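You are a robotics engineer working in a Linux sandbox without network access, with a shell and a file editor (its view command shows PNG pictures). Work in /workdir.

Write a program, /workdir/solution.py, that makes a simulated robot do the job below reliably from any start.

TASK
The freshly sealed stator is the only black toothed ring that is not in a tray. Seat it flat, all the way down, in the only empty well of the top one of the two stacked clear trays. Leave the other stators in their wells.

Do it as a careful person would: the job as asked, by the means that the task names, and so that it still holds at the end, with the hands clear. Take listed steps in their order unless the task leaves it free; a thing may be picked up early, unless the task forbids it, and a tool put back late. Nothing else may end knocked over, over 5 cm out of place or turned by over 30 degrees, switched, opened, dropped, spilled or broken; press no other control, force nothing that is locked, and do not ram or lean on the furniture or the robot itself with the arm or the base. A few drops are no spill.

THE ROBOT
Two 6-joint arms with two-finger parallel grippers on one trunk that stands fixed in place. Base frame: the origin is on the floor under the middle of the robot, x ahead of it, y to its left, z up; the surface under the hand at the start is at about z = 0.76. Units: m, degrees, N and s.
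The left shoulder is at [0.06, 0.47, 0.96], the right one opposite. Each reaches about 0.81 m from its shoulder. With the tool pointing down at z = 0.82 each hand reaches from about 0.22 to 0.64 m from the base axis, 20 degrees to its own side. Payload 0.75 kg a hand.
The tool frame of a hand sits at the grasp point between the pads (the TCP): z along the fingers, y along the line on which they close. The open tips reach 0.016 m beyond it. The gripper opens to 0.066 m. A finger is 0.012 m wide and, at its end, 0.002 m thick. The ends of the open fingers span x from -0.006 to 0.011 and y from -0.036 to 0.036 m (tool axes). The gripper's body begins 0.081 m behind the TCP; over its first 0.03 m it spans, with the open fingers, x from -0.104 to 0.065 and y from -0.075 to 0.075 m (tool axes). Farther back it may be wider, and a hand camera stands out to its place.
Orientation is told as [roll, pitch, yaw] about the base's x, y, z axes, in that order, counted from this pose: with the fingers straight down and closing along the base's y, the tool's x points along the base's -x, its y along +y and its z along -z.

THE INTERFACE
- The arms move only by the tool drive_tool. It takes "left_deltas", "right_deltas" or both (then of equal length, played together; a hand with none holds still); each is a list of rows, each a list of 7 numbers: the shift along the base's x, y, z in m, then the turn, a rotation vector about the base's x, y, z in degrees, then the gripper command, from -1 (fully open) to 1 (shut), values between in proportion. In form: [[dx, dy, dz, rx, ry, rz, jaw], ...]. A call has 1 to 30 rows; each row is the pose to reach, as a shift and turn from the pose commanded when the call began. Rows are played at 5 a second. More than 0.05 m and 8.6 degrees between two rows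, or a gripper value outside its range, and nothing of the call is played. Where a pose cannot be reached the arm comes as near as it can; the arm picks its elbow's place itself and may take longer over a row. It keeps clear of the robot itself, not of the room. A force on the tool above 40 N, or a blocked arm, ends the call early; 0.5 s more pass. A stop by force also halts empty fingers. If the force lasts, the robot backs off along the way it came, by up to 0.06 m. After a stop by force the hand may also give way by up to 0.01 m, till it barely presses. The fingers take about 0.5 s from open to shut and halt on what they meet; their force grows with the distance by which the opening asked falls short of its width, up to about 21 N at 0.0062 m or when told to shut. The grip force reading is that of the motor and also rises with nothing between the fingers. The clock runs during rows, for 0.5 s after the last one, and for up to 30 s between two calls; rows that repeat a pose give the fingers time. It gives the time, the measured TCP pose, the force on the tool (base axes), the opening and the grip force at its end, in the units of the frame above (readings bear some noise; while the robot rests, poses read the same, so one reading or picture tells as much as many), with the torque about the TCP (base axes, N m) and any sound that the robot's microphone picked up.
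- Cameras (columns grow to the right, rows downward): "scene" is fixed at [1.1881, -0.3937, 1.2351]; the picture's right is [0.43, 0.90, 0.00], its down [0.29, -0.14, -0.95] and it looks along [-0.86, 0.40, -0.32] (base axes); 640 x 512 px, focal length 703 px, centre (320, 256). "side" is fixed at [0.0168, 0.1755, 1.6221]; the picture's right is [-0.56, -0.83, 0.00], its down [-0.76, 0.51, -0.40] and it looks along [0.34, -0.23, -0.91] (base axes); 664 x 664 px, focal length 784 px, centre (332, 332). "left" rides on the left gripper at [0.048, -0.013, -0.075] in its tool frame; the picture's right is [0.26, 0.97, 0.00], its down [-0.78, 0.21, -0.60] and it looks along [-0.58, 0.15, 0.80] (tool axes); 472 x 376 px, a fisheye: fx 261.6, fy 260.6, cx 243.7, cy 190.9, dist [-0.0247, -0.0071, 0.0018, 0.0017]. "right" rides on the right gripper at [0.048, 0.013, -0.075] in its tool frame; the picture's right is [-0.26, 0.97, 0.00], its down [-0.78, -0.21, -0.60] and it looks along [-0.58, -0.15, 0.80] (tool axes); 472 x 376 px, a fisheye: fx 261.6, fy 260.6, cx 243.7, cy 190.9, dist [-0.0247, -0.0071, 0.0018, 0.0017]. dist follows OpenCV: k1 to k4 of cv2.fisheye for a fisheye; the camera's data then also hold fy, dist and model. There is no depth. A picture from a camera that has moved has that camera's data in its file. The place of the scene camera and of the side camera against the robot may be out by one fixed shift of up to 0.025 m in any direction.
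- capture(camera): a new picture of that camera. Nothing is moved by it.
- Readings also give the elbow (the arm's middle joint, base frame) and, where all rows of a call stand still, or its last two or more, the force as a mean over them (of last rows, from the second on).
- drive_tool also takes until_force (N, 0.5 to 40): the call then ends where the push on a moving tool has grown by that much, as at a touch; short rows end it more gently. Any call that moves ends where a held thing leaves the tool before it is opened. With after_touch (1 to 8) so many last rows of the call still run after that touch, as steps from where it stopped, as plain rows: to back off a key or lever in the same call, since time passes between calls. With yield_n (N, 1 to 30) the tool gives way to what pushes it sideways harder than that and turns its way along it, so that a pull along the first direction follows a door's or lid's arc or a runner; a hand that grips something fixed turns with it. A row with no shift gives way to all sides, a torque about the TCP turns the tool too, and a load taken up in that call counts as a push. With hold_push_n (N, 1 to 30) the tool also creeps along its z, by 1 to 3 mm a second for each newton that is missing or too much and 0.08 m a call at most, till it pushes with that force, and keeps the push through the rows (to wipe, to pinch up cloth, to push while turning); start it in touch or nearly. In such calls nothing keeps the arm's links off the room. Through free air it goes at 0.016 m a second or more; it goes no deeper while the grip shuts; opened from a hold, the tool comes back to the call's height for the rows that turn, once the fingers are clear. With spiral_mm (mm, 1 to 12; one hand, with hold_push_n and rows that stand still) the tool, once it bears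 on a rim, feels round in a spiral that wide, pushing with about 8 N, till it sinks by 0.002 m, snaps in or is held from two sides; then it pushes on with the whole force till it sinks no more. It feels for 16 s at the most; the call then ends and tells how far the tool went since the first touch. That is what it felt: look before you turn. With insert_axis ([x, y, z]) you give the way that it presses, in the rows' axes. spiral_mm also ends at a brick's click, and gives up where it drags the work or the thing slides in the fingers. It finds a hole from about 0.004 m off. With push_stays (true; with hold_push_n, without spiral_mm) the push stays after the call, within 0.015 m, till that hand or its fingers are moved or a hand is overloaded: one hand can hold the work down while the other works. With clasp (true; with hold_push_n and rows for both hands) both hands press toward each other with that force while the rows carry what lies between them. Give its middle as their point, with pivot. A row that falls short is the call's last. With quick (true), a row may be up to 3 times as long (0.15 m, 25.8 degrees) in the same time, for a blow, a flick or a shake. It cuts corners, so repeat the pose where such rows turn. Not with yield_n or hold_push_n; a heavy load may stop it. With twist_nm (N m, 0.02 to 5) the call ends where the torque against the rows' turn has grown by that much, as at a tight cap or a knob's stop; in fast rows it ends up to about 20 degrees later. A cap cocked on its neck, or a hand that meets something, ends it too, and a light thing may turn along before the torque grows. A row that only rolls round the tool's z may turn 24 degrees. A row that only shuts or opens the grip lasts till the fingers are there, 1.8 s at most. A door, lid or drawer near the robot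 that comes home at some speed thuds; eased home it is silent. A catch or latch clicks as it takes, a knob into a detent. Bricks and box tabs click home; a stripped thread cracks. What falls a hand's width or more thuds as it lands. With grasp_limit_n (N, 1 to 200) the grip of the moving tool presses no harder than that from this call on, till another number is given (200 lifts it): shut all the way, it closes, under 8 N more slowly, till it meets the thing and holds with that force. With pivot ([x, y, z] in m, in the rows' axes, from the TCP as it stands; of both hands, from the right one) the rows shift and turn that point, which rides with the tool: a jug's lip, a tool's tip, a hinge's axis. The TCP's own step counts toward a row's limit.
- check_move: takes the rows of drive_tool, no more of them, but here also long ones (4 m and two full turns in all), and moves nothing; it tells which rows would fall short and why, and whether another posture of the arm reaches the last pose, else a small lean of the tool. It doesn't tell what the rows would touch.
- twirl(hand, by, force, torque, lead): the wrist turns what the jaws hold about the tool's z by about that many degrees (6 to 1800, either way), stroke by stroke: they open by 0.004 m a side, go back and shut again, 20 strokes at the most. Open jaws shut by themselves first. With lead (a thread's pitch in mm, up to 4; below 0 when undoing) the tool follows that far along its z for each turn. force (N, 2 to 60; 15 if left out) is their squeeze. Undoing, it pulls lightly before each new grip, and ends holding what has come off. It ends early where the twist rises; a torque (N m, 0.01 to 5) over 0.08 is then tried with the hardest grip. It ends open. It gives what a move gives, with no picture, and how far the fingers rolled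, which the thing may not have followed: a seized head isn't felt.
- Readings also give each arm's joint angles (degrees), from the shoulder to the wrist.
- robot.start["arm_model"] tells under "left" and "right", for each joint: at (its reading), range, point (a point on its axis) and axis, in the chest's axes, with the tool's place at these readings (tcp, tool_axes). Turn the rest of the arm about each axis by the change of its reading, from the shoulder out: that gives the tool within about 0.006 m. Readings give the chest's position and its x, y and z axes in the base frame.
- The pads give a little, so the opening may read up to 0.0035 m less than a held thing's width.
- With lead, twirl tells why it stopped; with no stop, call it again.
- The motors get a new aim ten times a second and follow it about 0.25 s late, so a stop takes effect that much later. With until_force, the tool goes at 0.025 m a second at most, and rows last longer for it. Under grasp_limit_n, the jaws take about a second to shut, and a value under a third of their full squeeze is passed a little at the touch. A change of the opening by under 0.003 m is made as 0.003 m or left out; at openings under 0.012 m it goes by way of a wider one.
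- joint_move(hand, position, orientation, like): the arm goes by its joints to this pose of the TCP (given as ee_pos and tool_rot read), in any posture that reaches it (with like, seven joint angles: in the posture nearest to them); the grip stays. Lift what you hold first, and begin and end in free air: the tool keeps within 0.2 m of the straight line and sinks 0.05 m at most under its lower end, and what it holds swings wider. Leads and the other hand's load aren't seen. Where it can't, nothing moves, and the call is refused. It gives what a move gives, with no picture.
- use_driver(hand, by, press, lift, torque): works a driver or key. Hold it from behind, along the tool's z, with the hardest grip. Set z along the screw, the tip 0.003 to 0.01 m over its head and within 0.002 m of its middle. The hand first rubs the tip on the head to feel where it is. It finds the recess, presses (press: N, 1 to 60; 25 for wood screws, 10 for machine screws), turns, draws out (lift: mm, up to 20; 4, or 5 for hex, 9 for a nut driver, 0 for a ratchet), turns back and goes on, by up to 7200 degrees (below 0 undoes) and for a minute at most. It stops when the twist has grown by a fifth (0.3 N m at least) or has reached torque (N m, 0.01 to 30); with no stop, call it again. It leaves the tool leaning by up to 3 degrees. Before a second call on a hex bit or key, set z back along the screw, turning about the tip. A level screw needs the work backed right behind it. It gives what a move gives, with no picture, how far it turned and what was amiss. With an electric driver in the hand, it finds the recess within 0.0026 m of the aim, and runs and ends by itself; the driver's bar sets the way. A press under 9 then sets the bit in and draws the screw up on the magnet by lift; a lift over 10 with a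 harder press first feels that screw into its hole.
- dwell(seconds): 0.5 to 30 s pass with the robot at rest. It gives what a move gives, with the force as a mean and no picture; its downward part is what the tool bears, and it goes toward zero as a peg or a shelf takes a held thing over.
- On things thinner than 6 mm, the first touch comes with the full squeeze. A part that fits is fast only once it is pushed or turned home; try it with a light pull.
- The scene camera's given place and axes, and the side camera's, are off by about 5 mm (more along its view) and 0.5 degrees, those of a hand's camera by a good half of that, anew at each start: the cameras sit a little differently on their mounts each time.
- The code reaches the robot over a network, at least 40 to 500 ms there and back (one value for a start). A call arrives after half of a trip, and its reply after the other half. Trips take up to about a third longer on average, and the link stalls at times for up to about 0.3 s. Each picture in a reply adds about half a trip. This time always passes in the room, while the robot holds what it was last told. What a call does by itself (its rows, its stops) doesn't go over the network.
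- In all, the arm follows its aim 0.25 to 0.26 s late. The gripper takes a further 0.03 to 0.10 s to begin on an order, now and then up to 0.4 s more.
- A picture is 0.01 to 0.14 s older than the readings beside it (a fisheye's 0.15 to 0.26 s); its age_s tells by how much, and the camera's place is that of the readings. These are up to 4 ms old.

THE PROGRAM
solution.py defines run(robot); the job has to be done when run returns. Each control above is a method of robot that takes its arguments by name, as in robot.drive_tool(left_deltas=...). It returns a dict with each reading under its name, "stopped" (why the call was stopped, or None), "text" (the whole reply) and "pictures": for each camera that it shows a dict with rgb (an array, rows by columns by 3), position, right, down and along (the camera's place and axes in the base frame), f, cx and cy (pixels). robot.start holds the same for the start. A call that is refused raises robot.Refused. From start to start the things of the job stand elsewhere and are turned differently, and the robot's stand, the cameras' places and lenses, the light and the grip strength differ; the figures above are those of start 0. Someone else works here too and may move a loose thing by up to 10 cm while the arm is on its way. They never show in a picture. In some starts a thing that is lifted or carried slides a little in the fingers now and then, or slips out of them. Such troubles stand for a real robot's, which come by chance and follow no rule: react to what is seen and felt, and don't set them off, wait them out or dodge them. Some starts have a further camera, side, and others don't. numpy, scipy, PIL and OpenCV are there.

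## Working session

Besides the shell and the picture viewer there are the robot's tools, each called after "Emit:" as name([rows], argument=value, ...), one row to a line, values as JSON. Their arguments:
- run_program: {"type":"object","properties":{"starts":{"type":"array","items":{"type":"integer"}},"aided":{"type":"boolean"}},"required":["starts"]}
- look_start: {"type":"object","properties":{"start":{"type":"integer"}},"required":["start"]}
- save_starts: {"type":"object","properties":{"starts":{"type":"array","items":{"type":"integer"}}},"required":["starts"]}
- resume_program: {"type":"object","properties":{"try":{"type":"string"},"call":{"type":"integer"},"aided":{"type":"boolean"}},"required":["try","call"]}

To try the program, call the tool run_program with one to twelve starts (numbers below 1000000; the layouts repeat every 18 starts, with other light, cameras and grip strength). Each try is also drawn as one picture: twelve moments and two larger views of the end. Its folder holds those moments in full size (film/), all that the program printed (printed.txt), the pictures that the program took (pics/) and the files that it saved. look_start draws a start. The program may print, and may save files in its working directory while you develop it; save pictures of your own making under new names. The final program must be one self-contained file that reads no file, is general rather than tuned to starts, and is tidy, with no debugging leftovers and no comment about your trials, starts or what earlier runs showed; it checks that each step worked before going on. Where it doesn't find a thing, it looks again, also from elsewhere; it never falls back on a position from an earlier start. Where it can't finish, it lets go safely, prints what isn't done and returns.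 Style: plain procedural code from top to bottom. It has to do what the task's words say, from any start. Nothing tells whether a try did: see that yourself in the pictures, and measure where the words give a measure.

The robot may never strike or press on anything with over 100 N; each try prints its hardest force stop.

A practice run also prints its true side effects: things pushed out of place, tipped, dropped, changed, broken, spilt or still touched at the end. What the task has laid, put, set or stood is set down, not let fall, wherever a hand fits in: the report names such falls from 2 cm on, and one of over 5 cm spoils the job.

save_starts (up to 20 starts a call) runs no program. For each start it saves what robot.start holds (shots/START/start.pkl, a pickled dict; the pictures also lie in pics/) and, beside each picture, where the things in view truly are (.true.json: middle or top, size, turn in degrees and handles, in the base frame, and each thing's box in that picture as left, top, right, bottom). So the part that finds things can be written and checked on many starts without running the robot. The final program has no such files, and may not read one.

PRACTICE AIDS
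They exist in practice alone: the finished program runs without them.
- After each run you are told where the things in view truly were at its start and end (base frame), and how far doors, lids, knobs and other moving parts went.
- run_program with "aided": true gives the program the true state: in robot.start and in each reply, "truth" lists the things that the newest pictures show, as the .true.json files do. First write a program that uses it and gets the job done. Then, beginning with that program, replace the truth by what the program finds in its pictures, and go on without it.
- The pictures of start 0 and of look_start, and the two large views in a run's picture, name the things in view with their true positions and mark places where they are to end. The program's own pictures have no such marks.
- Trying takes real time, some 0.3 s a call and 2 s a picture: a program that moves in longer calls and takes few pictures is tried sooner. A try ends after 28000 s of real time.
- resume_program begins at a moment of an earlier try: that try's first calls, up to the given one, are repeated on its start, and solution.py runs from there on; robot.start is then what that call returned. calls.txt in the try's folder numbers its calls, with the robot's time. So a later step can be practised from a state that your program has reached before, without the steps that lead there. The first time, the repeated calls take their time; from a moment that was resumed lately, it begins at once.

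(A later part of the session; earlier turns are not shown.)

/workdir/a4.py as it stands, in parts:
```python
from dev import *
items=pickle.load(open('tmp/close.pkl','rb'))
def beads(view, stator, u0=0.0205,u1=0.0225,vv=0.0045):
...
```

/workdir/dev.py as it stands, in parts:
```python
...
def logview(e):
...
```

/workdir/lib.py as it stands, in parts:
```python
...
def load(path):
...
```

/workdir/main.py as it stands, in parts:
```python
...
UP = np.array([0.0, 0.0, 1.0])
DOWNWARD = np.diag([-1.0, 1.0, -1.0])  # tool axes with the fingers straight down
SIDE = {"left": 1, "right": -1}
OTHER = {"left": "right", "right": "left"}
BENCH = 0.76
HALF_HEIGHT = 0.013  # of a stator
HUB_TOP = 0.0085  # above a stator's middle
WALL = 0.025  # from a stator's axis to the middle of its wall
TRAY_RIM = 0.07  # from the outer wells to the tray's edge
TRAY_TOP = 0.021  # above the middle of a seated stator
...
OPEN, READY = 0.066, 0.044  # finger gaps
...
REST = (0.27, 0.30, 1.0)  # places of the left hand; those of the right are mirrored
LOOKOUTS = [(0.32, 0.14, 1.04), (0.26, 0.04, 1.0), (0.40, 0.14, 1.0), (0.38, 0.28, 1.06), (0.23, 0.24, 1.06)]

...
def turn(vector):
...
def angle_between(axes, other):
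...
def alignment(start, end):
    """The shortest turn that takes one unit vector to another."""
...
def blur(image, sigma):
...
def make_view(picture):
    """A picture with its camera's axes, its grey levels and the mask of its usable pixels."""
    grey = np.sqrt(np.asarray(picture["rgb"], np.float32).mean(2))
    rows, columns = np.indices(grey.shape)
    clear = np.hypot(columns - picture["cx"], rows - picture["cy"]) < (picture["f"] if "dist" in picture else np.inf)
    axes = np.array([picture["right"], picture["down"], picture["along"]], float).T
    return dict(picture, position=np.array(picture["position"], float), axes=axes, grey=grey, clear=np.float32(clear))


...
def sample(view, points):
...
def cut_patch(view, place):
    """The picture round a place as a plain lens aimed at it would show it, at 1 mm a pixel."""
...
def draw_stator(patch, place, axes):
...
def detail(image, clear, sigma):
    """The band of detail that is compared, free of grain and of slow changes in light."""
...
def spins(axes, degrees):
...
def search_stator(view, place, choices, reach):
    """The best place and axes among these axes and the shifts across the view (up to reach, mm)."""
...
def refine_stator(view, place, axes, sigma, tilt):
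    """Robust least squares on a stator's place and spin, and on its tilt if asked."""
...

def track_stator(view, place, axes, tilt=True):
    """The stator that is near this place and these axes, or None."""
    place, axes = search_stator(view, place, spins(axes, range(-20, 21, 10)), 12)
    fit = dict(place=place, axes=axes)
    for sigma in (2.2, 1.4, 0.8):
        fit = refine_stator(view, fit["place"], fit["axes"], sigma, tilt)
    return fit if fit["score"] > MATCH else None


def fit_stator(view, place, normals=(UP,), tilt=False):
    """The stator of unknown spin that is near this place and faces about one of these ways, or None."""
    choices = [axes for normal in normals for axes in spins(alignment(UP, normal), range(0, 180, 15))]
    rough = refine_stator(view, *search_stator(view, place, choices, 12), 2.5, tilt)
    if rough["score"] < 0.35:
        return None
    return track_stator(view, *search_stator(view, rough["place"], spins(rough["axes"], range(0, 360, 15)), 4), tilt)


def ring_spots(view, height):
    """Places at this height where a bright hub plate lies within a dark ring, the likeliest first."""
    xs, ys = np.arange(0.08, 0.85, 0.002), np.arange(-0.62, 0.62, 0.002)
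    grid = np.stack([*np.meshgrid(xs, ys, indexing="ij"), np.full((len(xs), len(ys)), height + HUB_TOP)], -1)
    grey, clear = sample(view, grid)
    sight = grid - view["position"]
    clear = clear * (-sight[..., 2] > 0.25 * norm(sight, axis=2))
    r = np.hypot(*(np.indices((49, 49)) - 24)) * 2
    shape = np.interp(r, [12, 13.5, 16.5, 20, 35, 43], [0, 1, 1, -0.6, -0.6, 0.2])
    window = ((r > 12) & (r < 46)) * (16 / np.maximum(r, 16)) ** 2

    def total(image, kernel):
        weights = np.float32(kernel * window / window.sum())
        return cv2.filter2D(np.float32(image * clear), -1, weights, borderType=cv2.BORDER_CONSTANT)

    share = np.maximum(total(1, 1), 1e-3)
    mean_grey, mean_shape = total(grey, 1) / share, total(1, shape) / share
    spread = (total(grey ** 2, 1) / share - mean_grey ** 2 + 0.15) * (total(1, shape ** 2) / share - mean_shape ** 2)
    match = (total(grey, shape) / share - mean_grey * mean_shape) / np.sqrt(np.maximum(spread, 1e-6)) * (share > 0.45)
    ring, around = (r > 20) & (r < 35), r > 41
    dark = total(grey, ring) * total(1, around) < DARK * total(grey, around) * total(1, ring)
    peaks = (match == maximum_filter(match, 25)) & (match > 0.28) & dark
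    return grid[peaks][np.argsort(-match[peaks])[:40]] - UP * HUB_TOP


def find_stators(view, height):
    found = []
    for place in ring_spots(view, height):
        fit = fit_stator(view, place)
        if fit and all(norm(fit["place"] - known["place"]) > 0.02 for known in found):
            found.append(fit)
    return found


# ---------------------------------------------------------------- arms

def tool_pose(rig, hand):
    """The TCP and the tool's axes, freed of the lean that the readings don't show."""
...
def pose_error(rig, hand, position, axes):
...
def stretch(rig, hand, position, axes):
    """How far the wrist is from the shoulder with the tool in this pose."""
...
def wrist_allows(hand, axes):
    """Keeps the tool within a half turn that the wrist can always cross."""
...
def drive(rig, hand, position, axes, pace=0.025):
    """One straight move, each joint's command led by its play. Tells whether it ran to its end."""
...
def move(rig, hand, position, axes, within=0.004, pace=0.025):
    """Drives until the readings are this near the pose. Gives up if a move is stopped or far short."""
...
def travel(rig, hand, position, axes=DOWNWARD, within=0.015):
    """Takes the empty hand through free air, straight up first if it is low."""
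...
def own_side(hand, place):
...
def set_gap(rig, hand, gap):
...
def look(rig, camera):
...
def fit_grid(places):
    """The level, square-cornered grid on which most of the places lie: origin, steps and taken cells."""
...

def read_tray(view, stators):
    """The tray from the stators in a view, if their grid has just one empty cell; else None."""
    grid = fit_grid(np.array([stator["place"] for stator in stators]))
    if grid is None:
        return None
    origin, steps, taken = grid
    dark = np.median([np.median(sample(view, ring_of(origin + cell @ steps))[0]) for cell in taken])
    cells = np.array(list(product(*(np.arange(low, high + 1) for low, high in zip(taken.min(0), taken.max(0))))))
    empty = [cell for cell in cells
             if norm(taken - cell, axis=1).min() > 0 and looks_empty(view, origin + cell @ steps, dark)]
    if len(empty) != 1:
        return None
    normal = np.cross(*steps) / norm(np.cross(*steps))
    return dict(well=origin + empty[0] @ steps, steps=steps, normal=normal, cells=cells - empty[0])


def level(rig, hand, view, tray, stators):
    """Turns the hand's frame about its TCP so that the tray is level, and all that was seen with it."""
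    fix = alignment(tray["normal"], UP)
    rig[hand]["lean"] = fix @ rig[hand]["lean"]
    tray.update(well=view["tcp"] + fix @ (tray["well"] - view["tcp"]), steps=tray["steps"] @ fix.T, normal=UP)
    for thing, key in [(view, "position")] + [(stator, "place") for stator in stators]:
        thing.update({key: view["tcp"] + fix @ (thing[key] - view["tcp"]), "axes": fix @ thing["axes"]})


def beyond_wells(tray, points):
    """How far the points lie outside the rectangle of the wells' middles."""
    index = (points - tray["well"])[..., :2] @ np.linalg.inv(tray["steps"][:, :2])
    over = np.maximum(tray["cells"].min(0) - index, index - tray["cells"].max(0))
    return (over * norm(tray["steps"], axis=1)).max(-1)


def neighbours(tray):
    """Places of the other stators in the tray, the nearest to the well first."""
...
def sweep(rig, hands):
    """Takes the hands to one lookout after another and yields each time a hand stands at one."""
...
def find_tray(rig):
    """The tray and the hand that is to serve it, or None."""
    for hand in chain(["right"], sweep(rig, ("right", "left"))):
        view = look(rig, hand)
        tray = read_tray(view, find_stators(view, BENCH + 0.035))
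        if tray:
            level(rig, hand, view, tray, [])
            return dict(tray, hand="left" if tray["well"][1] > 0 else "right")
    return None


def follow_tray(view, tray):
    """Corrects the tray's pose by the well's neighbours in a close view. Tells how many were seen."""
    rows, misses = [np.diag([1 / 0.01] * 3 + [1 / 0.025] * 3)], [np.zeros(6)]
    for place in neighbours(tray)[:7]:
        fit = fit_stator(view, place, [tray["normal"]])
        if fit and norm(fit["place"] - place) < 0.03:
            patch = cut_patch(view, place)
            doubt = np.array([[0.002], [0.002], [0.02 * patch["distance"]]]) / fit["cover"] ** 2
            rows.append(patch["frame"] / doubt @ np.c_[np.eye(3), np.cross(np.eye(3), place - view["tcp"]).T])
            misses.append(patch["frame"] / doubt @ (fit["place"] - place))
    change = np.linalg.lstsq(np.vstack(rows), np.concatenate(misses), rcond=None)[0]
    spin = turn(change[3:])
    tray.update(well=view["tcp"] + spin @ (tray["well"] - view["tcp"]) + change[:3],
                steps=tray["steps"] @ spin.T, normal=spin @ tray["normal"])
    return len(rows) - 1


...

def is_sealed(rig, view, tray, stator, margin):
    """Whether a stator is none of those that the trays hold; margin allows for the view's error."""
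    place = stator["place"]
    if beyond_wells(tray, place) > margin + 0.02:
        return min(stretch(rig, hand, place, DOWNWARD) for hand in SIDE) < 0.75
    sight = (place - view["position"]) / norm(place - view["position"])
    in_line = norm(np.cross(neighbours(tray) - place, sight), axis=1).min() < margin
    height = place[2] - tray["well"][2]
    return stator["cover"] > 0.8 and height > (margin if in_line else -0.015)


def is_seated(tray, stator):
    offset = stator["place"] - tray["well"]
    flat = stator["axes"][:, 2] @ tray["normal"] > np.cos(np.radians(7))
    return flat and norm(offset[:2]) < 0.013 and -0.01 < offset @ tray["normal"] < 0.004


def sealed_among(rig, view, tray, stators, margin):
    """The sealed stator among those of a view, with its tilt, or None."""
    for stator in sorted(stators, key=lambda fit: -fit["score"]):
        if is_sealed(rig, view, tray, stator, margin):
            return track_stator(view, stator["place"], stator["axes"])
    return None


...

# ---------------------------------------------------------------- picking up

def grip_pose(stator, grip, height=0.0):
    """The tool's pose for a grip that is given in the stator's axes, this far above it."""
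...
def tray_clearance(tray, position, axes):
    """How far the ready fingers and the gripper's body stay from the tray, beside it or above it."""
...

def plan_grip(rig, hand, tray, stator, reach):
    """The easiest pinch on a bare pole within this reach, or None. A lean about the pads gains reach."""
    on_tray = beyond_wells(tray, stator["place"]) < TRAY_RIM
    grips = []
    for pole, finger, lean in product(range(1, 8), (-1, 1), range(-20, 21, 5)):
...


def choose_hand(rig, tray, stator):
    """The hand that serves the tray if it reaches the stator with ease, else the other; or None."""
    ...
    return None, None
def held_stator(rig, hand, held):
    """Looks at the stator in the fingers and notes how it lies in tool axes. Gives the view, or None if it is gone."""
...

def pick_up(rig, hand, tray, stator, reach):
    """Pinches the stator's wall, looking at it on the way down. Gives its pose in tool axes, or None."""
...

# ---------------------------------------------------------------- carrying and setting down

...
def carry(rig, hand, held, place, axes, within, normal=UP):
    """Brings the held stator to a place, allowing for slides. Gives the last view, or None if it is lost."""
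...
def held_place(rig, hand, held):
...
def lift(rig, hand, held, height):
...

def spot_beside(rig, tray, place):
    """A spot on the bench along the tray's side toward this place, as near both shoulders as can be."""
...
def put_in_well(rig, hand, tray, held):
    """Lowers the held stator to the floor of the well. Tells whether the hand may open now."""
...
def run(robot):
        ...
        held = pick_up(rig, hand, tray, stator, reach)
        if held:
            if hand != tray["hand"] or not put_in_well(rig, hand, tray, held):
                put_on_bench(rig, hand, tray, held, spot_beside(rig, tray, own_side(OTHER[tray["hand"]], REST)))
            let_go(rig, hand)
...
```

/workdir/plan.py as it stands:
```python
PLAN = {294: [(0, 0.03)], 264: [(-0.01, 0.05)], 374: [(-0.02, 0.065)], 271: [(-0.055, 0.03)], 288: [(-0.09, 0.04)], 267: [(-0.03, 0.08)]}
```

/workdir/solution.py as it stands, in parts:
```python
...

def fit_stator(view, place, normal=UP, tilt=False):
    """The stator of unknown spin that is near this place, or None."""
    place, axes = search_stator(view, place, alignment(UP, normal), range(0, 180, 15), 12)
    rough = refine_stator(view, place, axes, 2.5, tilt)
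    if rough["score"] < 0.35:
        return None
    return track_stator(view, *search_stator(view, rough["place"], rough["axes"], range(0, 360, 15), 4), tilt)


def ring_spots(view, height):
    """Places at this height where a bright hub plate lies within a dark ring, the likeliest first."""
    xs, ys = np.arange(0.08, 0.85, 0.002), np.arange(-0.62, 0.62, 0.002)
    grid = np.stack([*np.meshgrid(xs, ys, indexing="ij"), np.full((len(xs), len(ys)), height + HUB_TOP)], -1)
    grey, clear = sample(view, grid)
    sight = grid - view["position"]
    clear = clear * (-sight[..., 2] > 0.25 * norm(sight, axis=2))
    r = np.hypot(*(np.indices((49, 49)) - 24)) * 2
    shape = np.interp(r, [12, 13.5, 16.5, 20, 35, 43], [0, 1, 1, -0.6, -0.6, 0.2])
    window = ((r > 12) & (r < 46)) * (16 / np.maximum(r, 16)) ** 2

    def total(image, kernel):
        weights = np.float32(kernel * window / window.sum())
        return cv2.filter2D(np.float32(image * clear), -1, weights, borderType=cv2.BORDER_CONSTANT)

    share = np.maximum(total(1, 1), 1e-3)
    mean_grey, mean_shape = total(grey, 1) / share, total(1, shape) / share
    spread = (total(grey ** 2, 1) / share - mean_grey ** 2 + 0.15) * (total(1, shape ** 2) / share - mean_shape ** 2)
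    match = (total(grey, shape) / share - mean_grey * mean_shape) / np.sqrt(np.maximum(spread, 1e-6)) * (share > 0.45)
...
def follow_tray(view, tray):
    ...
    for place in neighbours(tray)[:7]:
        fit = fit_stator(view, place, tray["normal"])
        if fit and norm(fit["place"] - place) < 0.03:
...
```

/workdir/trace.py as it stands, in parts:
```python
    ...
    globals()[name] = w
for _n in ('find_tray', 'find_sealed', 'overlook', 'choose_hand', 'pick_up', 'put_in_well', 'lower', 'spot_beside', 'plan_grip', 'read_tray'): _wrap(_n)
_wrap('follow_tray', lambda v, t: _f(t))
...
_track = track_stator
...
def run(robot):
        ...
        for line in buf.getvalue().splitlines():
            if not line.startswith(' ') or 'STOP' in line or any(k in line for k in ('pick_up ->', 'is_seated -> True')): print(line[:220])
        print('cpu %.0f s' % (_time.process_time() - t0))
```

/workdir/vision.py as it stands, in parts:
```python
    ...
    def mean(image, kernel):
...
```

```bash
cd /workdir; python - <<'E'
s=open('main.py').read()
def rep(a,b,n=1):
    global s
    assert s.count(a)==n,(s.count(a),a)
    s=s.replace(a,b)
def between(a,b,new):
    global s
    i=s.index(a); j=s.index(b,i); s=s[:i]+new+s[j:]

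between('def fit_stator(','def ring_spots(','''def fit_stator(view, place, normal=UP, tilt=False):
    """The stator of unknown spin that is near this place and faces about this way, or None."""
    choices = spins(alignment(UP, normal), range(0, 180, 15))
    rough = refine_stator(view, *search_stator(view, place, choices, 12), 2.5, tilt)
    if rough["score"] < 0.35:
        return None
    return track_stator(view, *search_stator(view, rough["place"], spins(rough["axes"], range(0, 360, 15)), 4), tilt)


def shows_underside(view, stator):
    """Whether a close view lacks the sealant's glints round the hub plate and has the plate's ears mirrored."""
    u, v = np.meshgrid(np.linspace(0.0205, 0.0225, 5), np.linspace(-0.0045, 0.0045, 19))
    glints = [0.06]
    for axes in spins(stator["axes"], range(0, 360, 45)):
        grey, clear = sample(view, stator["place"] + np.dstack([u, v, 0 * u + HUB_TOP]) @ axes.T)
        if clear.all():
            glints.append(blur(grey - grey.mean(0), 1.0).std() / grey.mean())
    patch = cut_patch(view, stator["place"])
    seen = detail(patch["grey"], patch["clear"], 0.8)
    matches = []
    for mirror, axes in product((1, -1), spins(stator["axes"], range(0, 360, 45))):
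        drawn = detail(draw_stator(patch, stator["place"], axes * [1, mirror, 1]), patch["clear"], 0.8)
        matches.append((seen * drawn).sum() / (norm(seen) * norm(drawn)))
    return np.median(glints) + 3 * (max(matches[:8]) - max(matches[8:])) < 0.035


''')
rep('fit_stator(view, place, [tray["normal"]])','fit_stator(view, place, tray["normal"])')
between('def level(','def beyond_wells(','''def level(rig, hand, view, tray):
    """Turns the hand's frame about its TCP so that the tray is level, and the view with it."""
    fix = alignment(tray["normal"], UP)
    rig[hand]["lean"] = fix @ rig[hand]["lean"]
    tray.update(well=view["tcp"] + fix @ (tray["well"] - view["tcp"]), steps=tray["steps"] @ fix.T, normal=UP)
    view.update(position=view["tcp"] + fix @ (view["position"] - view["tcp"]), axes=fix @ view["axes"])


''')
rep('level(rig, hand, view, tray, [])','level(rig, hand, view, tray)')
between('def find_stators(','# ---------------------------------------------------------------- arms','''def find_stators(view):
    """Places of the stators that lie flat at about the trays' height."""
    found = []
    for place in ring_spots(view, BENCH + 0.035):
        fit = fit_stator(view, place)
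        if fit and all(norm(fit["place"] - known) > 0.02 for known in found):
            found.append(fit["place"])
    return np.array(found)


''')
rep('def read_tray(view, stators):','def read_tray(view):')
rep('fit_grid(np.array([stator["place"] for stator in stators]))','fit_grid(find_stators(view))')
rep('read_tray(view, find_stators(view, BENCH + 0.035))','read_tray(view)')
between('def is_sealed(','def is_seated(','''def is_sealed(rig, view, tray, stator):
    """Whether a fit is surely a stator, and none of those that the trays hold."""
    if stator is None or stator["score"] < 0.9 - 0.4 * stator["cover"]:
        return False
    place, margin = stator["place"], 0.02 if "tcp" in view else 0.04
    if beyond_wells(tray, place) > margin + 0.04:
        near = min(stretch(rig, hand, place, DOWNWARD) for hand in SIDE) < 0.75
        return near and abs(place[2] - BENCH - 0.03) < margin + 0.04
    sight = (place - view["position"]) / norm(place - view["position"])
    in_line = norm(np.cross(neighbours(tray) - place, sight), axis=1).min() < margin + 0.02
    height = place[2] - tray["well"][2]
    return stator["cover"] > 0.65 and (margin if in_line else -0.015) < height < 0.07


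''')
between('def sealed_among(','# ---------------------------------------------------------------- picking up','''def sealed_in(rig, view, tray):
    """The sealed stator as this view shows it, on the bench or anywhere on the tray; or None."""
    beside = [spot for spot in ring_spots(view, BENCH + HALF_HEIGHT) if beyond_wells(tray, spot) > 0.04]
    above = [spot for spot in ring_spots(view, tray["well"][2] + TRAY_TOP) if beyond_wells(tray, spot) < 0.12]
    fits = [fit_stator(view, spot, tilt=True) for spot in beside + above]
    return max((fit for fit in fits if is_sealed(rig, view, tray, fit)), key=lambda fit: fit["score"], default=None)


def overlook(rig, tray):
    """Looks down on the well and reads the tray anew. Gives the view."""
    hand = tray["hand"]
    travel(rig, OTHER[hand], own_side(OTHER[hand], REST))
    travel(rig, hand, tray["well"] + own_side(hand, (-0.07, 0.02, 0.22)))
    view = look(rig, hand)
    anew = read_tray(view)
    if anew and len(anew["cells"]) >= len(tray["cells"]):
        tray.update(anew)
    else:
        follow_tray(view, tray)
    level(rig, hand, view, tray)
    return view


def find_sealed(rig, tray):
    """The sealed stator from over the tray, else from any camera, else from the lookouts; or None."""
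    stator = sealed_in(rig, overlook(rig, tray), tray)
    cameras = [camera for camera in rig["robot"].start["pictures"] if camera != tray["hand"]]
    cameras.sort(key=lambda camera: camera not in SIDE)
    for camera in [] if stator else chain(cameras, sweep(rig, (OTHER[tray["hand"]], tray["hand"]))):
        stator = sealed_in(rig, look(rig, camera), tray)
        if stator:
            break
    return stator


''')
between('def plan_grip(','def choose_hand(','''def pinches(leans):
    """The grips on the bare poles in the stator's axes, leaning about the pads by these degrees."""
    for pole, finger, lean in product(range(1, 8), (-1, 1), leans):
        out = turn(UP * pole * np.pi / 4)[:, 0]
        axes = turn(out * np.radians(lean)) @ np.column_stack([np.cross(UP, out * finger), out * finger, -UP])
        yield dict(position=out * WALL + UP * 0.002 - axes @ [0.003, 0, 0.0095], axes=axes, finger=finger, lean=lean)


def plan_grip(rig, hand, tray, stator, reach):
    """The easiest pinch within this reach, or None. A lean gains reach."""
    on_tray = beyond_wells(tray, stator["place"]) < TRAY_RIM
    grips = []
    for grip in pinches(range(-20, 21, 5)):
        position, axes = grip_pose(stator, grip)
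        needed = stretch(rig, hand, position + UP * 0.08, axes)
        room = tray_clearance(tray, position, axes)
        if needed < reach and (on_tray or room > 0.002) and wrist_allows(hand, axes):
            cost = abs(grip["lean"]) / 10 + (max(needed - 0.52, 0) / 0.02) ** 2 + max(0.02 - room, 0) / 0.005
            cost += 1.5 * (grip["finger"] != SIDE[hand]) + angle_between(axes, tool_pose(rig, hand)[1]) / 90
            grips.append((cost, grip))
    return min(grips, key=lambda entry: entry[0])[1] if grips else None


''')
between('def pick_up(','# ---------------------------------------------------------------- carrying','''def pinch(rig, hand, stator, grip):
    """Closes in along the stator's axis, looking at it on the way, and grips. Gives its pose in tool axes, or None."""
    set_gap(rig, hand, READY)
    for height in (0.055, 0.028, 0.028, 0.028):
        if not move(rig, hand, *grip_pose(stator, grip, height), 0.003, 0.015):
            return None
        view = look(rig, hand)
        stator = track_stator(view, stator["place"], stator["axes"])
        if stator is None:
            return None
        if height > 0.03:
            upside_down = shows_underside(view, stator)
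        elif norm((pose_error(rig, hand, *grip_pose(stator, grip))[:3] @ stator["axes"])[:2]) < 0.0035:
            break
    for _ in range(2):
        drive(rig, hand, *grip_pose(stator, grip), 0.008)
        stator = track_stator(look(rig, hand), stator["place"], stator["axes"])
        if stator is None:
            return None
        miss = pose_error(rig, hand, *grip_pose(stator, grip))[:3] @ stator["axes"]
        if miss[2] > -0.003:
            break
    if norm(miss[:2]) > 0.007 or miss[2] < -0.006:
        return None
    set_gap(rig, hand, 0.0)
    held = dict(place=-grip["position"] @ grip["axes"], axes=grip["axes"].T, upside_down=upside_down)
    if held_stator(rig, hand, held):
        return held
    set_gap(rig, hand, READY)
    return None


def pick_up(rig, hand, tray, stator, reach):
    """Finds the stator again from right above it and pinches it. Gives its pose in tool axes, or None."""
    travel(rig, OTHER[hand], own_side(OTHER[hand], REST))
    position, axes = grip_pose(stator, plan_grip(rig, hand, tray, stator, reach))
    position[2] = max(position[2], BENCH + 0.02)
    if not travel(rig, hand, position + UP * 0.05 - axes[:, 2] * 0.06, axes, 0.01):
        return None
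    view = look(rig, hand)
    stator = fit_stator(view, stator["place"], stator["axes"][:, 2], True)
    if not is_sealed(rig, view, tray, stator):
        stator = sealed_in(rig, view, tray)
    grip = stator and plan_grip(rig, hand, tray, stator, reach + 0.008)
    if not grip:
        return None
    position, axes = grip_pose(stator, grip, 0.09)
    if norm(pose_error(rig, hand, position, axes)[:2]) > 0.025 and not move(rig, hand, position, axes, 0.01):
        return None
    return pinch(rig, hand, stator, grip)


''')
between('def spot_beside(','def spot_beside(','''def withdraw(rig, hand):
    """Backs the open hand away along its fingers and takes it to its rest."""
    position, axes = tool_pose(rig, hand)
    move(rig, hand, position - axes[:, 2] * 0.09, axes, 0.012, 0.01)
    travel(rig, hand, own_side(hand, REST))


def turn_over(rig, giver, held):
    """Passes the stator to the other hand, which takes it by the far face. Gives the hand that has it, and how."""
    taker, toward = OTHER[giver], np.array([0.0, SIDE[giver], 0.0])
    facing = {hand: turn([-SIDE[hand] * np.pi / 2, 0, 0]) @ DOWNWARD for hand in SIDE}
    if not (lift(rig, giver, held, BENCH + 0.11) and carry(rig, giver, held, MEETING, DOWNWARD, 0.01)
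            and carry(rig, giver, held, MEETING, facing[giver], 0.006, toward)):
        return giver, None
    place = held_place(rig, giver, held)
    stator = dict(place=place, axes=tool_pose(rig, giver)[1] @ held["axes"] * [1, -1, -1])
    free = place - tool_pose(rig, giver)[0]
    grip = max(pinches([0]), key=lambda grip: (grip_pose(stator, grip)[0] - place) @ free / WALL ** 2
               - angle_between(grip_pose(stator, grip)[1], facing[taker]) / 180)
    taken = travel(rig, taker, *grip_pose(stator, grip, 0.12), 0.01) and pinch(rig, taker, stator, grip)
    empty = giver if taken else taker
    set_gap(rig, empty, READY)
    withdraw(rig, empty)
    set_gap(rig, empty, OPEN)
    hand, held = OTHER[empty], taken or held
    return hand, carry(rig, hand, held, MEETING, DOWNWARD, 0.01) and held


''')
rep('''        if held:
            if hand != tray["hand"] or not put_in_well(rig, hand, tray, held):
''','''        if held and held["upside_down"]:
            hand, held = turn_over(rig, hand, held)
        if held:
            if hand != tray["hand"] or held["upside_down"] or not put_in_well(rig, hand, tray, held):
''')
rep('LOOKOUTS = [','MEETING = np.array([0.28, 0.07, 0.95])  # where one hand passes the stator to the other\nLOOKOUTS = [')
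open('main.py','w').write(s)
t=open('trace.py').read()
t=t.replace("'plan_grip', 'read_tray')","'plan_grip', 'read_tray', 'pinch', 'turn_over', 'shows_underside', 'sealed_in')").replace("('pick_up ->', 'is_seated -> True')","('pick_up ->', 'is_seated -> True', 'turn_over ->', 'underside -> True')")
t=t.replace("def track_stator(view, place, axes, tilt=True):\n    r = _track(view, place, axes, tilt)\n    if tilt and _LOG:","def track_stator(view, place, axes, tilt=True):\n    import sys\n    r = _track(view, place, axes, tilt)\n    if tilt and _LOG and sys._getframe(2).f_code.co_name != 'sealed_in':")
open('trace.py','w').write(t)
E
cat > a10.py <<'E'
from dev import *
items=pickle.load(open('tmp/close.pkl','rb'))
src=open('main.py').read(); i=src.index('def shows_underside'); j=src.index('def ring_spots')
exec(src[i:j].replace(' < 0.035',''))
R=[]
for n,i,e,t in items:
    rig,v=logview(e); f=e['fits'][-1]
    R.append((t['tilt']>90,norm(f['place']-v['position']),shows_underside(v,f)))
R=np.array(R)
for lo,hi in ((0,0.115),(0.115,0.135),(0.135,0.17),(0.17,0.3)):
    for fl in (0,1):
        A=R[(R[:,0]==fl)&(R[:,1]>=lo)&(R[:,1]<hi)]
        print(lo,hi,fl,len(A),np.percentile(A[:,2],[0,5,50,100]).round(3))
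E
python a10.py
```

```text
0 0.115 0 70 [0.077 0.091 0.165 0.27 ]
0 0.115 1 3 [-0.056 -0.049  0.008  0.028]
0.115 0.135 0 62 [0.081 0.143 0.184 0.282]
0.115 0.135 1 3 [-0.079 -0.076 -0.046 -0.035]
0.135 0.17 0 64 [0.114 0.131 0.182 0.255]
0.135 0.17 1 3 [-0.071 -0.071 -0.071 -0.014]
0.17 0.3 0 71 [0.101 0.108 0.147 0.207]
0.17 0.3 1 3 [-0.042 -0.037  0.01   0.023]
```

```bash
cd /workdir; sed -i 's/max(matches\[8:\])) < 0.035/max(matches[8:])) < 0.045/' main.py; cat main.py plan.py exp3.py trace.py > solution.py; python -c "import ast;ast.parse(open('solution.py').read())"
```

```text
(no output)
```

Emit:
run_program(starts=[10,0,1], aided=true)

```text
start 10: the program ran to its end; ended at 599 s after 346 calls; force stops 0; side effects: none; picture: runs/014_start10/film.png
truly, at the start (base frame, m): sealed stator middle [0.374, 0.058, 0.773], turned -111.0 degrees; upper tray empty well top [0.4, -0.104, 0.789], turned -90.0 degrees; bare stator middle [0.29, -0.104, 0.802], turned -90.0 degrees; bare stator middle [0.29, -0.225, 0.802], turned -90.0 degrees; bare stator middle [0.4, -0.223, 0.802], turned -90.0 degrees; bare stator middle [0.288, -0.106, 0.774], turned -109.0 degrees; upper stator tray middle [0.454, -0.225, 0.805], turned -90.0 degrees; bare stator middle [0.29, -0.343, 0.802], turned -90.0 degrees; lower stator tray middle [0.453, -0.226, 0.778], turned -90.0 degrees; bare stator middle [0.4, -0.343, 0.802], turned -90.0 degrees; bare stator middle [0.508, -0.226, 0.802], turned -165.0 degrees; bare stator middle [0.51, -0.105, 0.802], turned 160.0 degrees; bare stator middle [0.289, -0.346, 0.774], turned 165.0 degrees; grooved block middle [0.27, 0.3, 0.765], turned -90.0 degrees; bare stator middle [0.399, -0.346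, 0.774], turned -144.0 degrees; bare stator middle [0.509, -0.225, 0.774], turned 130.0 degrees
truly, at the end (base frame, m): sealed stator middle [0.276, 0.041, 0.773], turned 50.0 degrees; upper tray empty well top [0.4, -0.104, 0.789], turned -90.0 degrees; bare stator middle [0.29, -0.104, 0.802], turned -90.0 degrees; grooved block middle [0.27, 0.3, 0.765], turned -90.0 degrees; bare stator middle [0.29, -0.225, 0.802], turned -90.0 degrees; bare stator middle [0.288, -0.106, 0.774], turned -109.0 degrees; bare stator middle [0.4, -0.223, 0.802], turned -90.0 degrees; upper stator tray middle [0.454, -0.225, 0.805], turned -90.0 degrees; bare stator middle [0.51, -0.105, 0.802], turned 160.0 degrees; lower stator tray middle [0.453, -0.226, 0.778], turned -90.0 degrees; bare stator middle [0.508, -0.226, 0.802], turned -165.0 degrees; bare stator middle [0.508, -0.105, 0.774], turned -7.0 degrees; nozzle cap middle [0.471, 0.199, 0.784], turned -90.0 degrees; drip pan middle [0.478, 0.26, 0.768], turned -88.0 degrees; bare stator middle [0.29, -0.343, 0.802], turned -90.0 degrees; bare stator middle [0.509, -0.225, 0.774], turned 130.0 degrees
truly, parts that move: test button slides from 0 (shut) to 4 (open) mm: -0 at the start, -0 to -0 on the way, -0 at the end
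  pick_up -> held([  5.3 -25.2  10.4] n[-20.5   0.1]) 
DROP (-0.02, 0.065) [([0.421, 0.082, 0.773], 180)]
  shows_underside -> True 
  pick_up -> held([  3.2 -26.2   9.1] n[1.6 0.2]) 
STOP t80 in drive/move at [0.4346, 0.112, 0.8573] F [-2.3, 1.9, 0.9]: stopped in row 6 (left hand): the held thing left the tool; the commanded p
  turn_over -> [left, None] 
  shows_underside -> True 
  pick_up -> held([  2.6 -26.4   8.3] n[2.  1.1]) 
  turn_over -> [left, held([  2.7 -25.6   8. ] n[2.  5.5])] 
  shows_underside -> True 
  pick_up -> held([ 4.8 25.3 11.7] n[-9.4 -0.2]) 
  turn_over -> [right, held([ 4.5 26.  11.7] n[-7.1 -2.3])] 
  shows_underside -> True 
  pick_up -> held([ 3.6 25.5 11. ] n[-9.2 -0.8]) 
STOP t295 in drive/move at [0.2961, 0.0398, 0.8821] F [-3.2, -9.2, -1.2]: stopped in row 8 (right hand): the held thing left the tool; the commanded 
  turn_over -> [right, None] 
  shows_underside -> True 
  pick_up -> held([ 4.6 25.3  9.6] n[-13.4  -0.7]) 
STOP t326 in drive/move at [0.3241, 0.0381, 0.8453] F [-2.2, -5.2, -1.9]: stopped in row 5 (right hand): the held thing left the tool; the commanded 
  turn_over -> [right, None] 
  shows_underside -> True 
  pick_up -> held([ 4.1 25.5  9.5] n[-9.3 -0.9]) 
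STOP t357 in drive/move at [0.3218, 0.035, 0.8799] F [-4.0, -9.6, -2.3]: stopped in row 8 (right hand): the held thing left the tool; the commanded 
  turn_over -> [right, None] 
  shows_underside -> True 
  pick_up -> held([  4.7 -25.8  11. ] n[-10.   -0.5]) 
STOP t390 in drive/move at [0.3321, 0.0255, 0.8592] F [-5.1, -9.1, -2.1]: stopped in row 6 (right hand): the held thing left the tool; the commanded 
  turn_over -> [right, None] 
  shows_underside -> True 
  pick_up -> held([  4.1 -25.2  11.6] n[-10.4  -0.6]) 
  turn_over -> [right, held([  3.  -25.9  11. ] n[-4.8  4.1])] 
  shows_underside -> True 
  pick_up -> held([ 4.  25.7 12.4] n[-8.  0.]) 
  turn_over -> [right, held([ 3.4 25.9 11.8] n[-4.1 -4. ])] 
Not done: the sealed stator is not seated yet.
cpu 78 s

start 0: the program ran to its end; ended at 597 s after 382 calls; force stops 0; side effects: none; picture: runs/014_start0/film.png
truly, at the start (base frame, m): sealed stator middle [0.267, 0.091, 0.773], turned -167.0 degrees; upper tray empty well top [0.4, -0.104, 0.789], turned -90.0 degrees; bare stator middle [0.29, -0.104, 0.802], turned -90.0 degrees; bare stator middle [0.29, -0.225, 0.802], turned -90.0 degrees; bare stator middle [0.4, -0.223, 0.802], turned -90.0 degrees; bare stator middle [0.288, -0.106, 0.774], turned -109.0 degrees; upper stator tray middle [0.454, -0.225, 0.805], turned -90.0 degrees; bare stator middle [0.51, -0.105, 0.802], turned 160.0 degrees; nozzle cap middle [0.47, 0.2, 0.784], turned -90.0 degrees; grooved block middle [0.27, 0.3, 0.765], turned -90.0 degrees; lower stator tray middle [0.453, -0.226, 0.778], turned -90.0 degrees; bare stator middle [0.508, -0.226, 0.802], turned -165.0 degrees; bare stator middle [0.508, -0.105, 0.774], turned -7.0 degrees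; drip pan middle [0.478, 0.26, 0.768], turned -89.0 degrees; bare stator middle [0.29, -0.343, 0.802], turned -90.0 degrees; bare stator middle [0.509, -0.225, 0.774], turned 130.0 degrees
truly, at the end (base frame, m): sealed stator middle [0.296, 0.049, 0.773], turned 151.0 degrees; upper tray empty well top [0.4, -0.104, 0.789], turned -90.0 degrees; bare stator middle [0.29, -0.104, 0.802], turned -90.0 degrees; grooved block middle [0.27, 0.3, 0.765], turned -90.0 degrees; bare stator middle [0.29, -0.225, 0.802], turned -90.0 degrees; bare stator middle [0.288, -0.106, 0.774], turned -109.0 degrees; bare stator middle [0.4, -0.223, 0.802], turned -90.0 degrees; upper stator tray middle [0.454, -0.225, 0.805], turned -90.0 degrees; bare stator middle [0.51, -0.105, 0.802], turned 160.0 degrees; lower stator tray middle [0.453, -0.226, 0.778], turned -90.0 degrees; bare stator middle [0.508, -0.226, 0.802], turned -165.0 degrees; bare stator middle [0.508, -0.105, 0.774], turned -7.0 degrees; rag middle [0.311, 0.499, 0.769], its own corners [[0.231, 0.51, 0.761], [0.24, 0.42, 0.767], [0.399, 0.51, 0.766], [0.377, 0.562, 0.76]], 59% lying open; bare stator middle [0.29, -0.343, 0.802], turned -90.0 degrees; nozzle cap middle [0.47, 0.2, 0.784], turned -90.0 degrees; bare stator middle [0.4, -0.343, 0.802], turned -90.0 degrees
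truly, parts that move: test button slides from 0 (shut) to 4 (open) mm: -0 at the start, -0 to -0 on the way, -0 at the end
  pick_up -> held([ 4.9 24.9 11.6] n[-18.7  -0. ]) 
DROP (-0.03, 0.08) [([0.367, 0.089, 0.773], 180)]
  shows_underside -> True 
  pick_up -> held([  2.9 -25.5  10.9] n[0.9 0.5]) 
STOP t71 in drive/move at [0.3621, 0.1039, 0.8792] F [8.4, -8.2, 2.0]: stopped in row 8 (left hand): the held thing left the tool; the commanded p
  turn_over -> [left, None] 
  pick_up -> held([  3.7 -25.6  11.5] n[-1.5 -1. ]) 
STOP t107 in drive/move at [0.3049, 0.096, 0.8272] F [-2.7, 4.5, -0.6]: stopped in row 4 (left hand): the held thing left the tool; the commanded p
  pick_up -> held([  2.9 -25.8  10.1] n[ 0.4 -0. ]) 
STOP t145 in drive/move at [0.3447, 0.1541, 0.8247] F [-3.3, 3.2, -1.2]: stopped in row 4 (left hand): the held thing left the tool; the commanded p
  pick_up -> held([  3.1 -25.5  11. ] n[-2.6 -0.6]) 
  shows_underside -> True 
  pick_up -> held([ 5.1 25.2 10.1] n[-13.6  -0.3]) 
STOP t223 in drive/move at [0.3234, 0.0558, 0.87] F [-3.2, -9.5, -1.7]: stopped in row 7 (right hand): the held thing left the tool; the commanded 
  turn_over -> [right, None] 
  shows_underside -> True 
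  pick_up -> held([ 4.6 24.1 10.3] n[-18.9   0.1]) 
  turn_over -> [right, held([ 4.2 24.9 11.3] n[-11.2   1.1])] 
  shows_underside -> True 
  pick_up -> held([  2.7 -26.   11.2] n[-8.   1.4]) 
  turn_over -> [right, held([  1.8 -26.    9.8] n[-6.2  3.3])] 
  shows_underside -> True 
  pick_up -> held([  3.3 -25.9  11.3] n[-8.8  2. ]) 
  turn_over -> [right, held([  2.1 -26.9   9.5] n[-7.   3.6])] 
  shows_underside -> True 
  pick_up -> held([ 4.9 25.2 13.2] n[-14.4  -1.1]) 
  turn_over -> [right, held([ 4.5 25.7 13.4] n[-10.5  -1. ])] 
Not done: the sealed stator is not seated yet.
cpu 78 s

start 1: the program ran to its end; ended at 242 s after 154 calls; force stops 0; side effects: none; picture: runs/014_start1/film.png
truly, at the start (base frame, m): sealed stator middle [0.294, 0.05, 0.773], turned 56.0 degrees; upper tray empty well top [0.45, -0.104, 0.789], turned -90.0 degrees; bare stator middle [0.34, -0.104, 0.802], turned -90.0 degrees; bare stator middle [0.34, -0.225, 0.802], turned -90.0 degrees; bare stator middle [0.338, -0.106, 0.774], turned -109.0 degrees; nozzle cap middle [0.52, 0.2, 0.784], turned -90.0 degrees; grooved block middle [0.32, 0.3, 0.765], turned -90.0 degrees; bare stator middle [0.45, -0.223, 0.802], turned -90.0 degrees; drip pan middle [0.528, 0.26, 0.768], turned -89.0 degrees; bare stator middle [0.34, -0.343, 0.802], turned -90.0 degrees; sealant tube middle [0.612, 0.06, 0.77], turned 0.0 degrees; bare stator middle [0.56, -0.105, 0.802], turned 160.0 degrees; upper stator tray middle [0.504, -0.225, 0.805], turned -90.0 degrees; bare stator middle [0.339, -0.346, 0.774], turned 165.0 degrees; bare stator middle [0.558, -0.105, 0.774], turned -7.0 degrees; lower stator tray middle [0.503, -0.226, 0.778], turned -90.0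 degrees
truly, at the end (base frame, m): sealed stator middle [0.451, -0.103, 0.802], turned -40.0 degrees; upper tray empty well top [0.45, -0.103, 0.789], turned -90.0 degrees; bare stator middle [0.341, -0.103, 0.802], turned -90.0 degrees; bare stator middle [0.34, -0.224, 0.802], turned -90.0 degrees; bare stator middle [0.338, -0.106, 0.774], turned -109.0 degrees; bare stator middle [0.45, -0.222, 0.802], turned -90.0 degrees; grooved block middle [0.32, 0.3, 0.765], turned -90.0 degrees; upper stator tray middle [0.504, -0.224, 0.805], turned -90.0 degrees; bare stator middle [0.561, -0.104, 0.802], turned 160.0 degrees; lower stator tray middle [0.503, -0.226, 0.778], turned -90.0 degrees; bare stator middle [0.558, -0.225, 0.802], turned -165.0 degrees; bare stator middle [0.558, -0.105, 0.774], turned -7.0 degrees; bare stator middle [0.34, -0.342, 0.802], turned -90.0 degrees; bare stator middle [0.45, -0.342, 0.802], turned -90.0 degrees; bare stator middle [0.559, -0.225, 0.774], turned 130.0 degrees; rag middle [0.361, 0.499, 0.769], its own corners [[0.281, 0.51, 0.761], [0.29, 0.42, 0.767], [0.449, 0.51, 0.766], [0.427, 0.562, 0.76]], 59% lying open
  pick_up -> held([ 4.9 25.5 13.2] n[-15.4  -0.5]) 
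STOP t32 in drive/move at [0.3159, 0.0386, 0.8676] F [-2.1, -5.4, -0.6]: stopped in row 6 (right hand): the held thing left the tool; the commanded 
  pick_up -> None 
  pick_up -> held([  1.8 -25.7   9.9] n[ 0.  -0.1]) 
STOP t90 in drive/move at [0.3573, 0.15, 0.8264] F [-3.5, 3.1, -1.8]: stopped in row 4 (left hand): the held thing left the tool; the commanded p
  pick_up -> held([  1.6 -25.5   9.5] n[-0.7  0.2]) 
  pick_up -> held([  4.2 -25.7  11.6] n[-10.7  -0.1]) 
DROP (0, 0.03) [([0.451, -0.086, 0.821], 36)]
  pick_up -> held([ 3.3 25.7 10. ] n[-5.4 -3.5]) 
  is_seated -> True off [ 3.6  1.3 -4.4]
Done: the sealed stator lies flat in the well, level with its neighbours.
cpu 51 s
```

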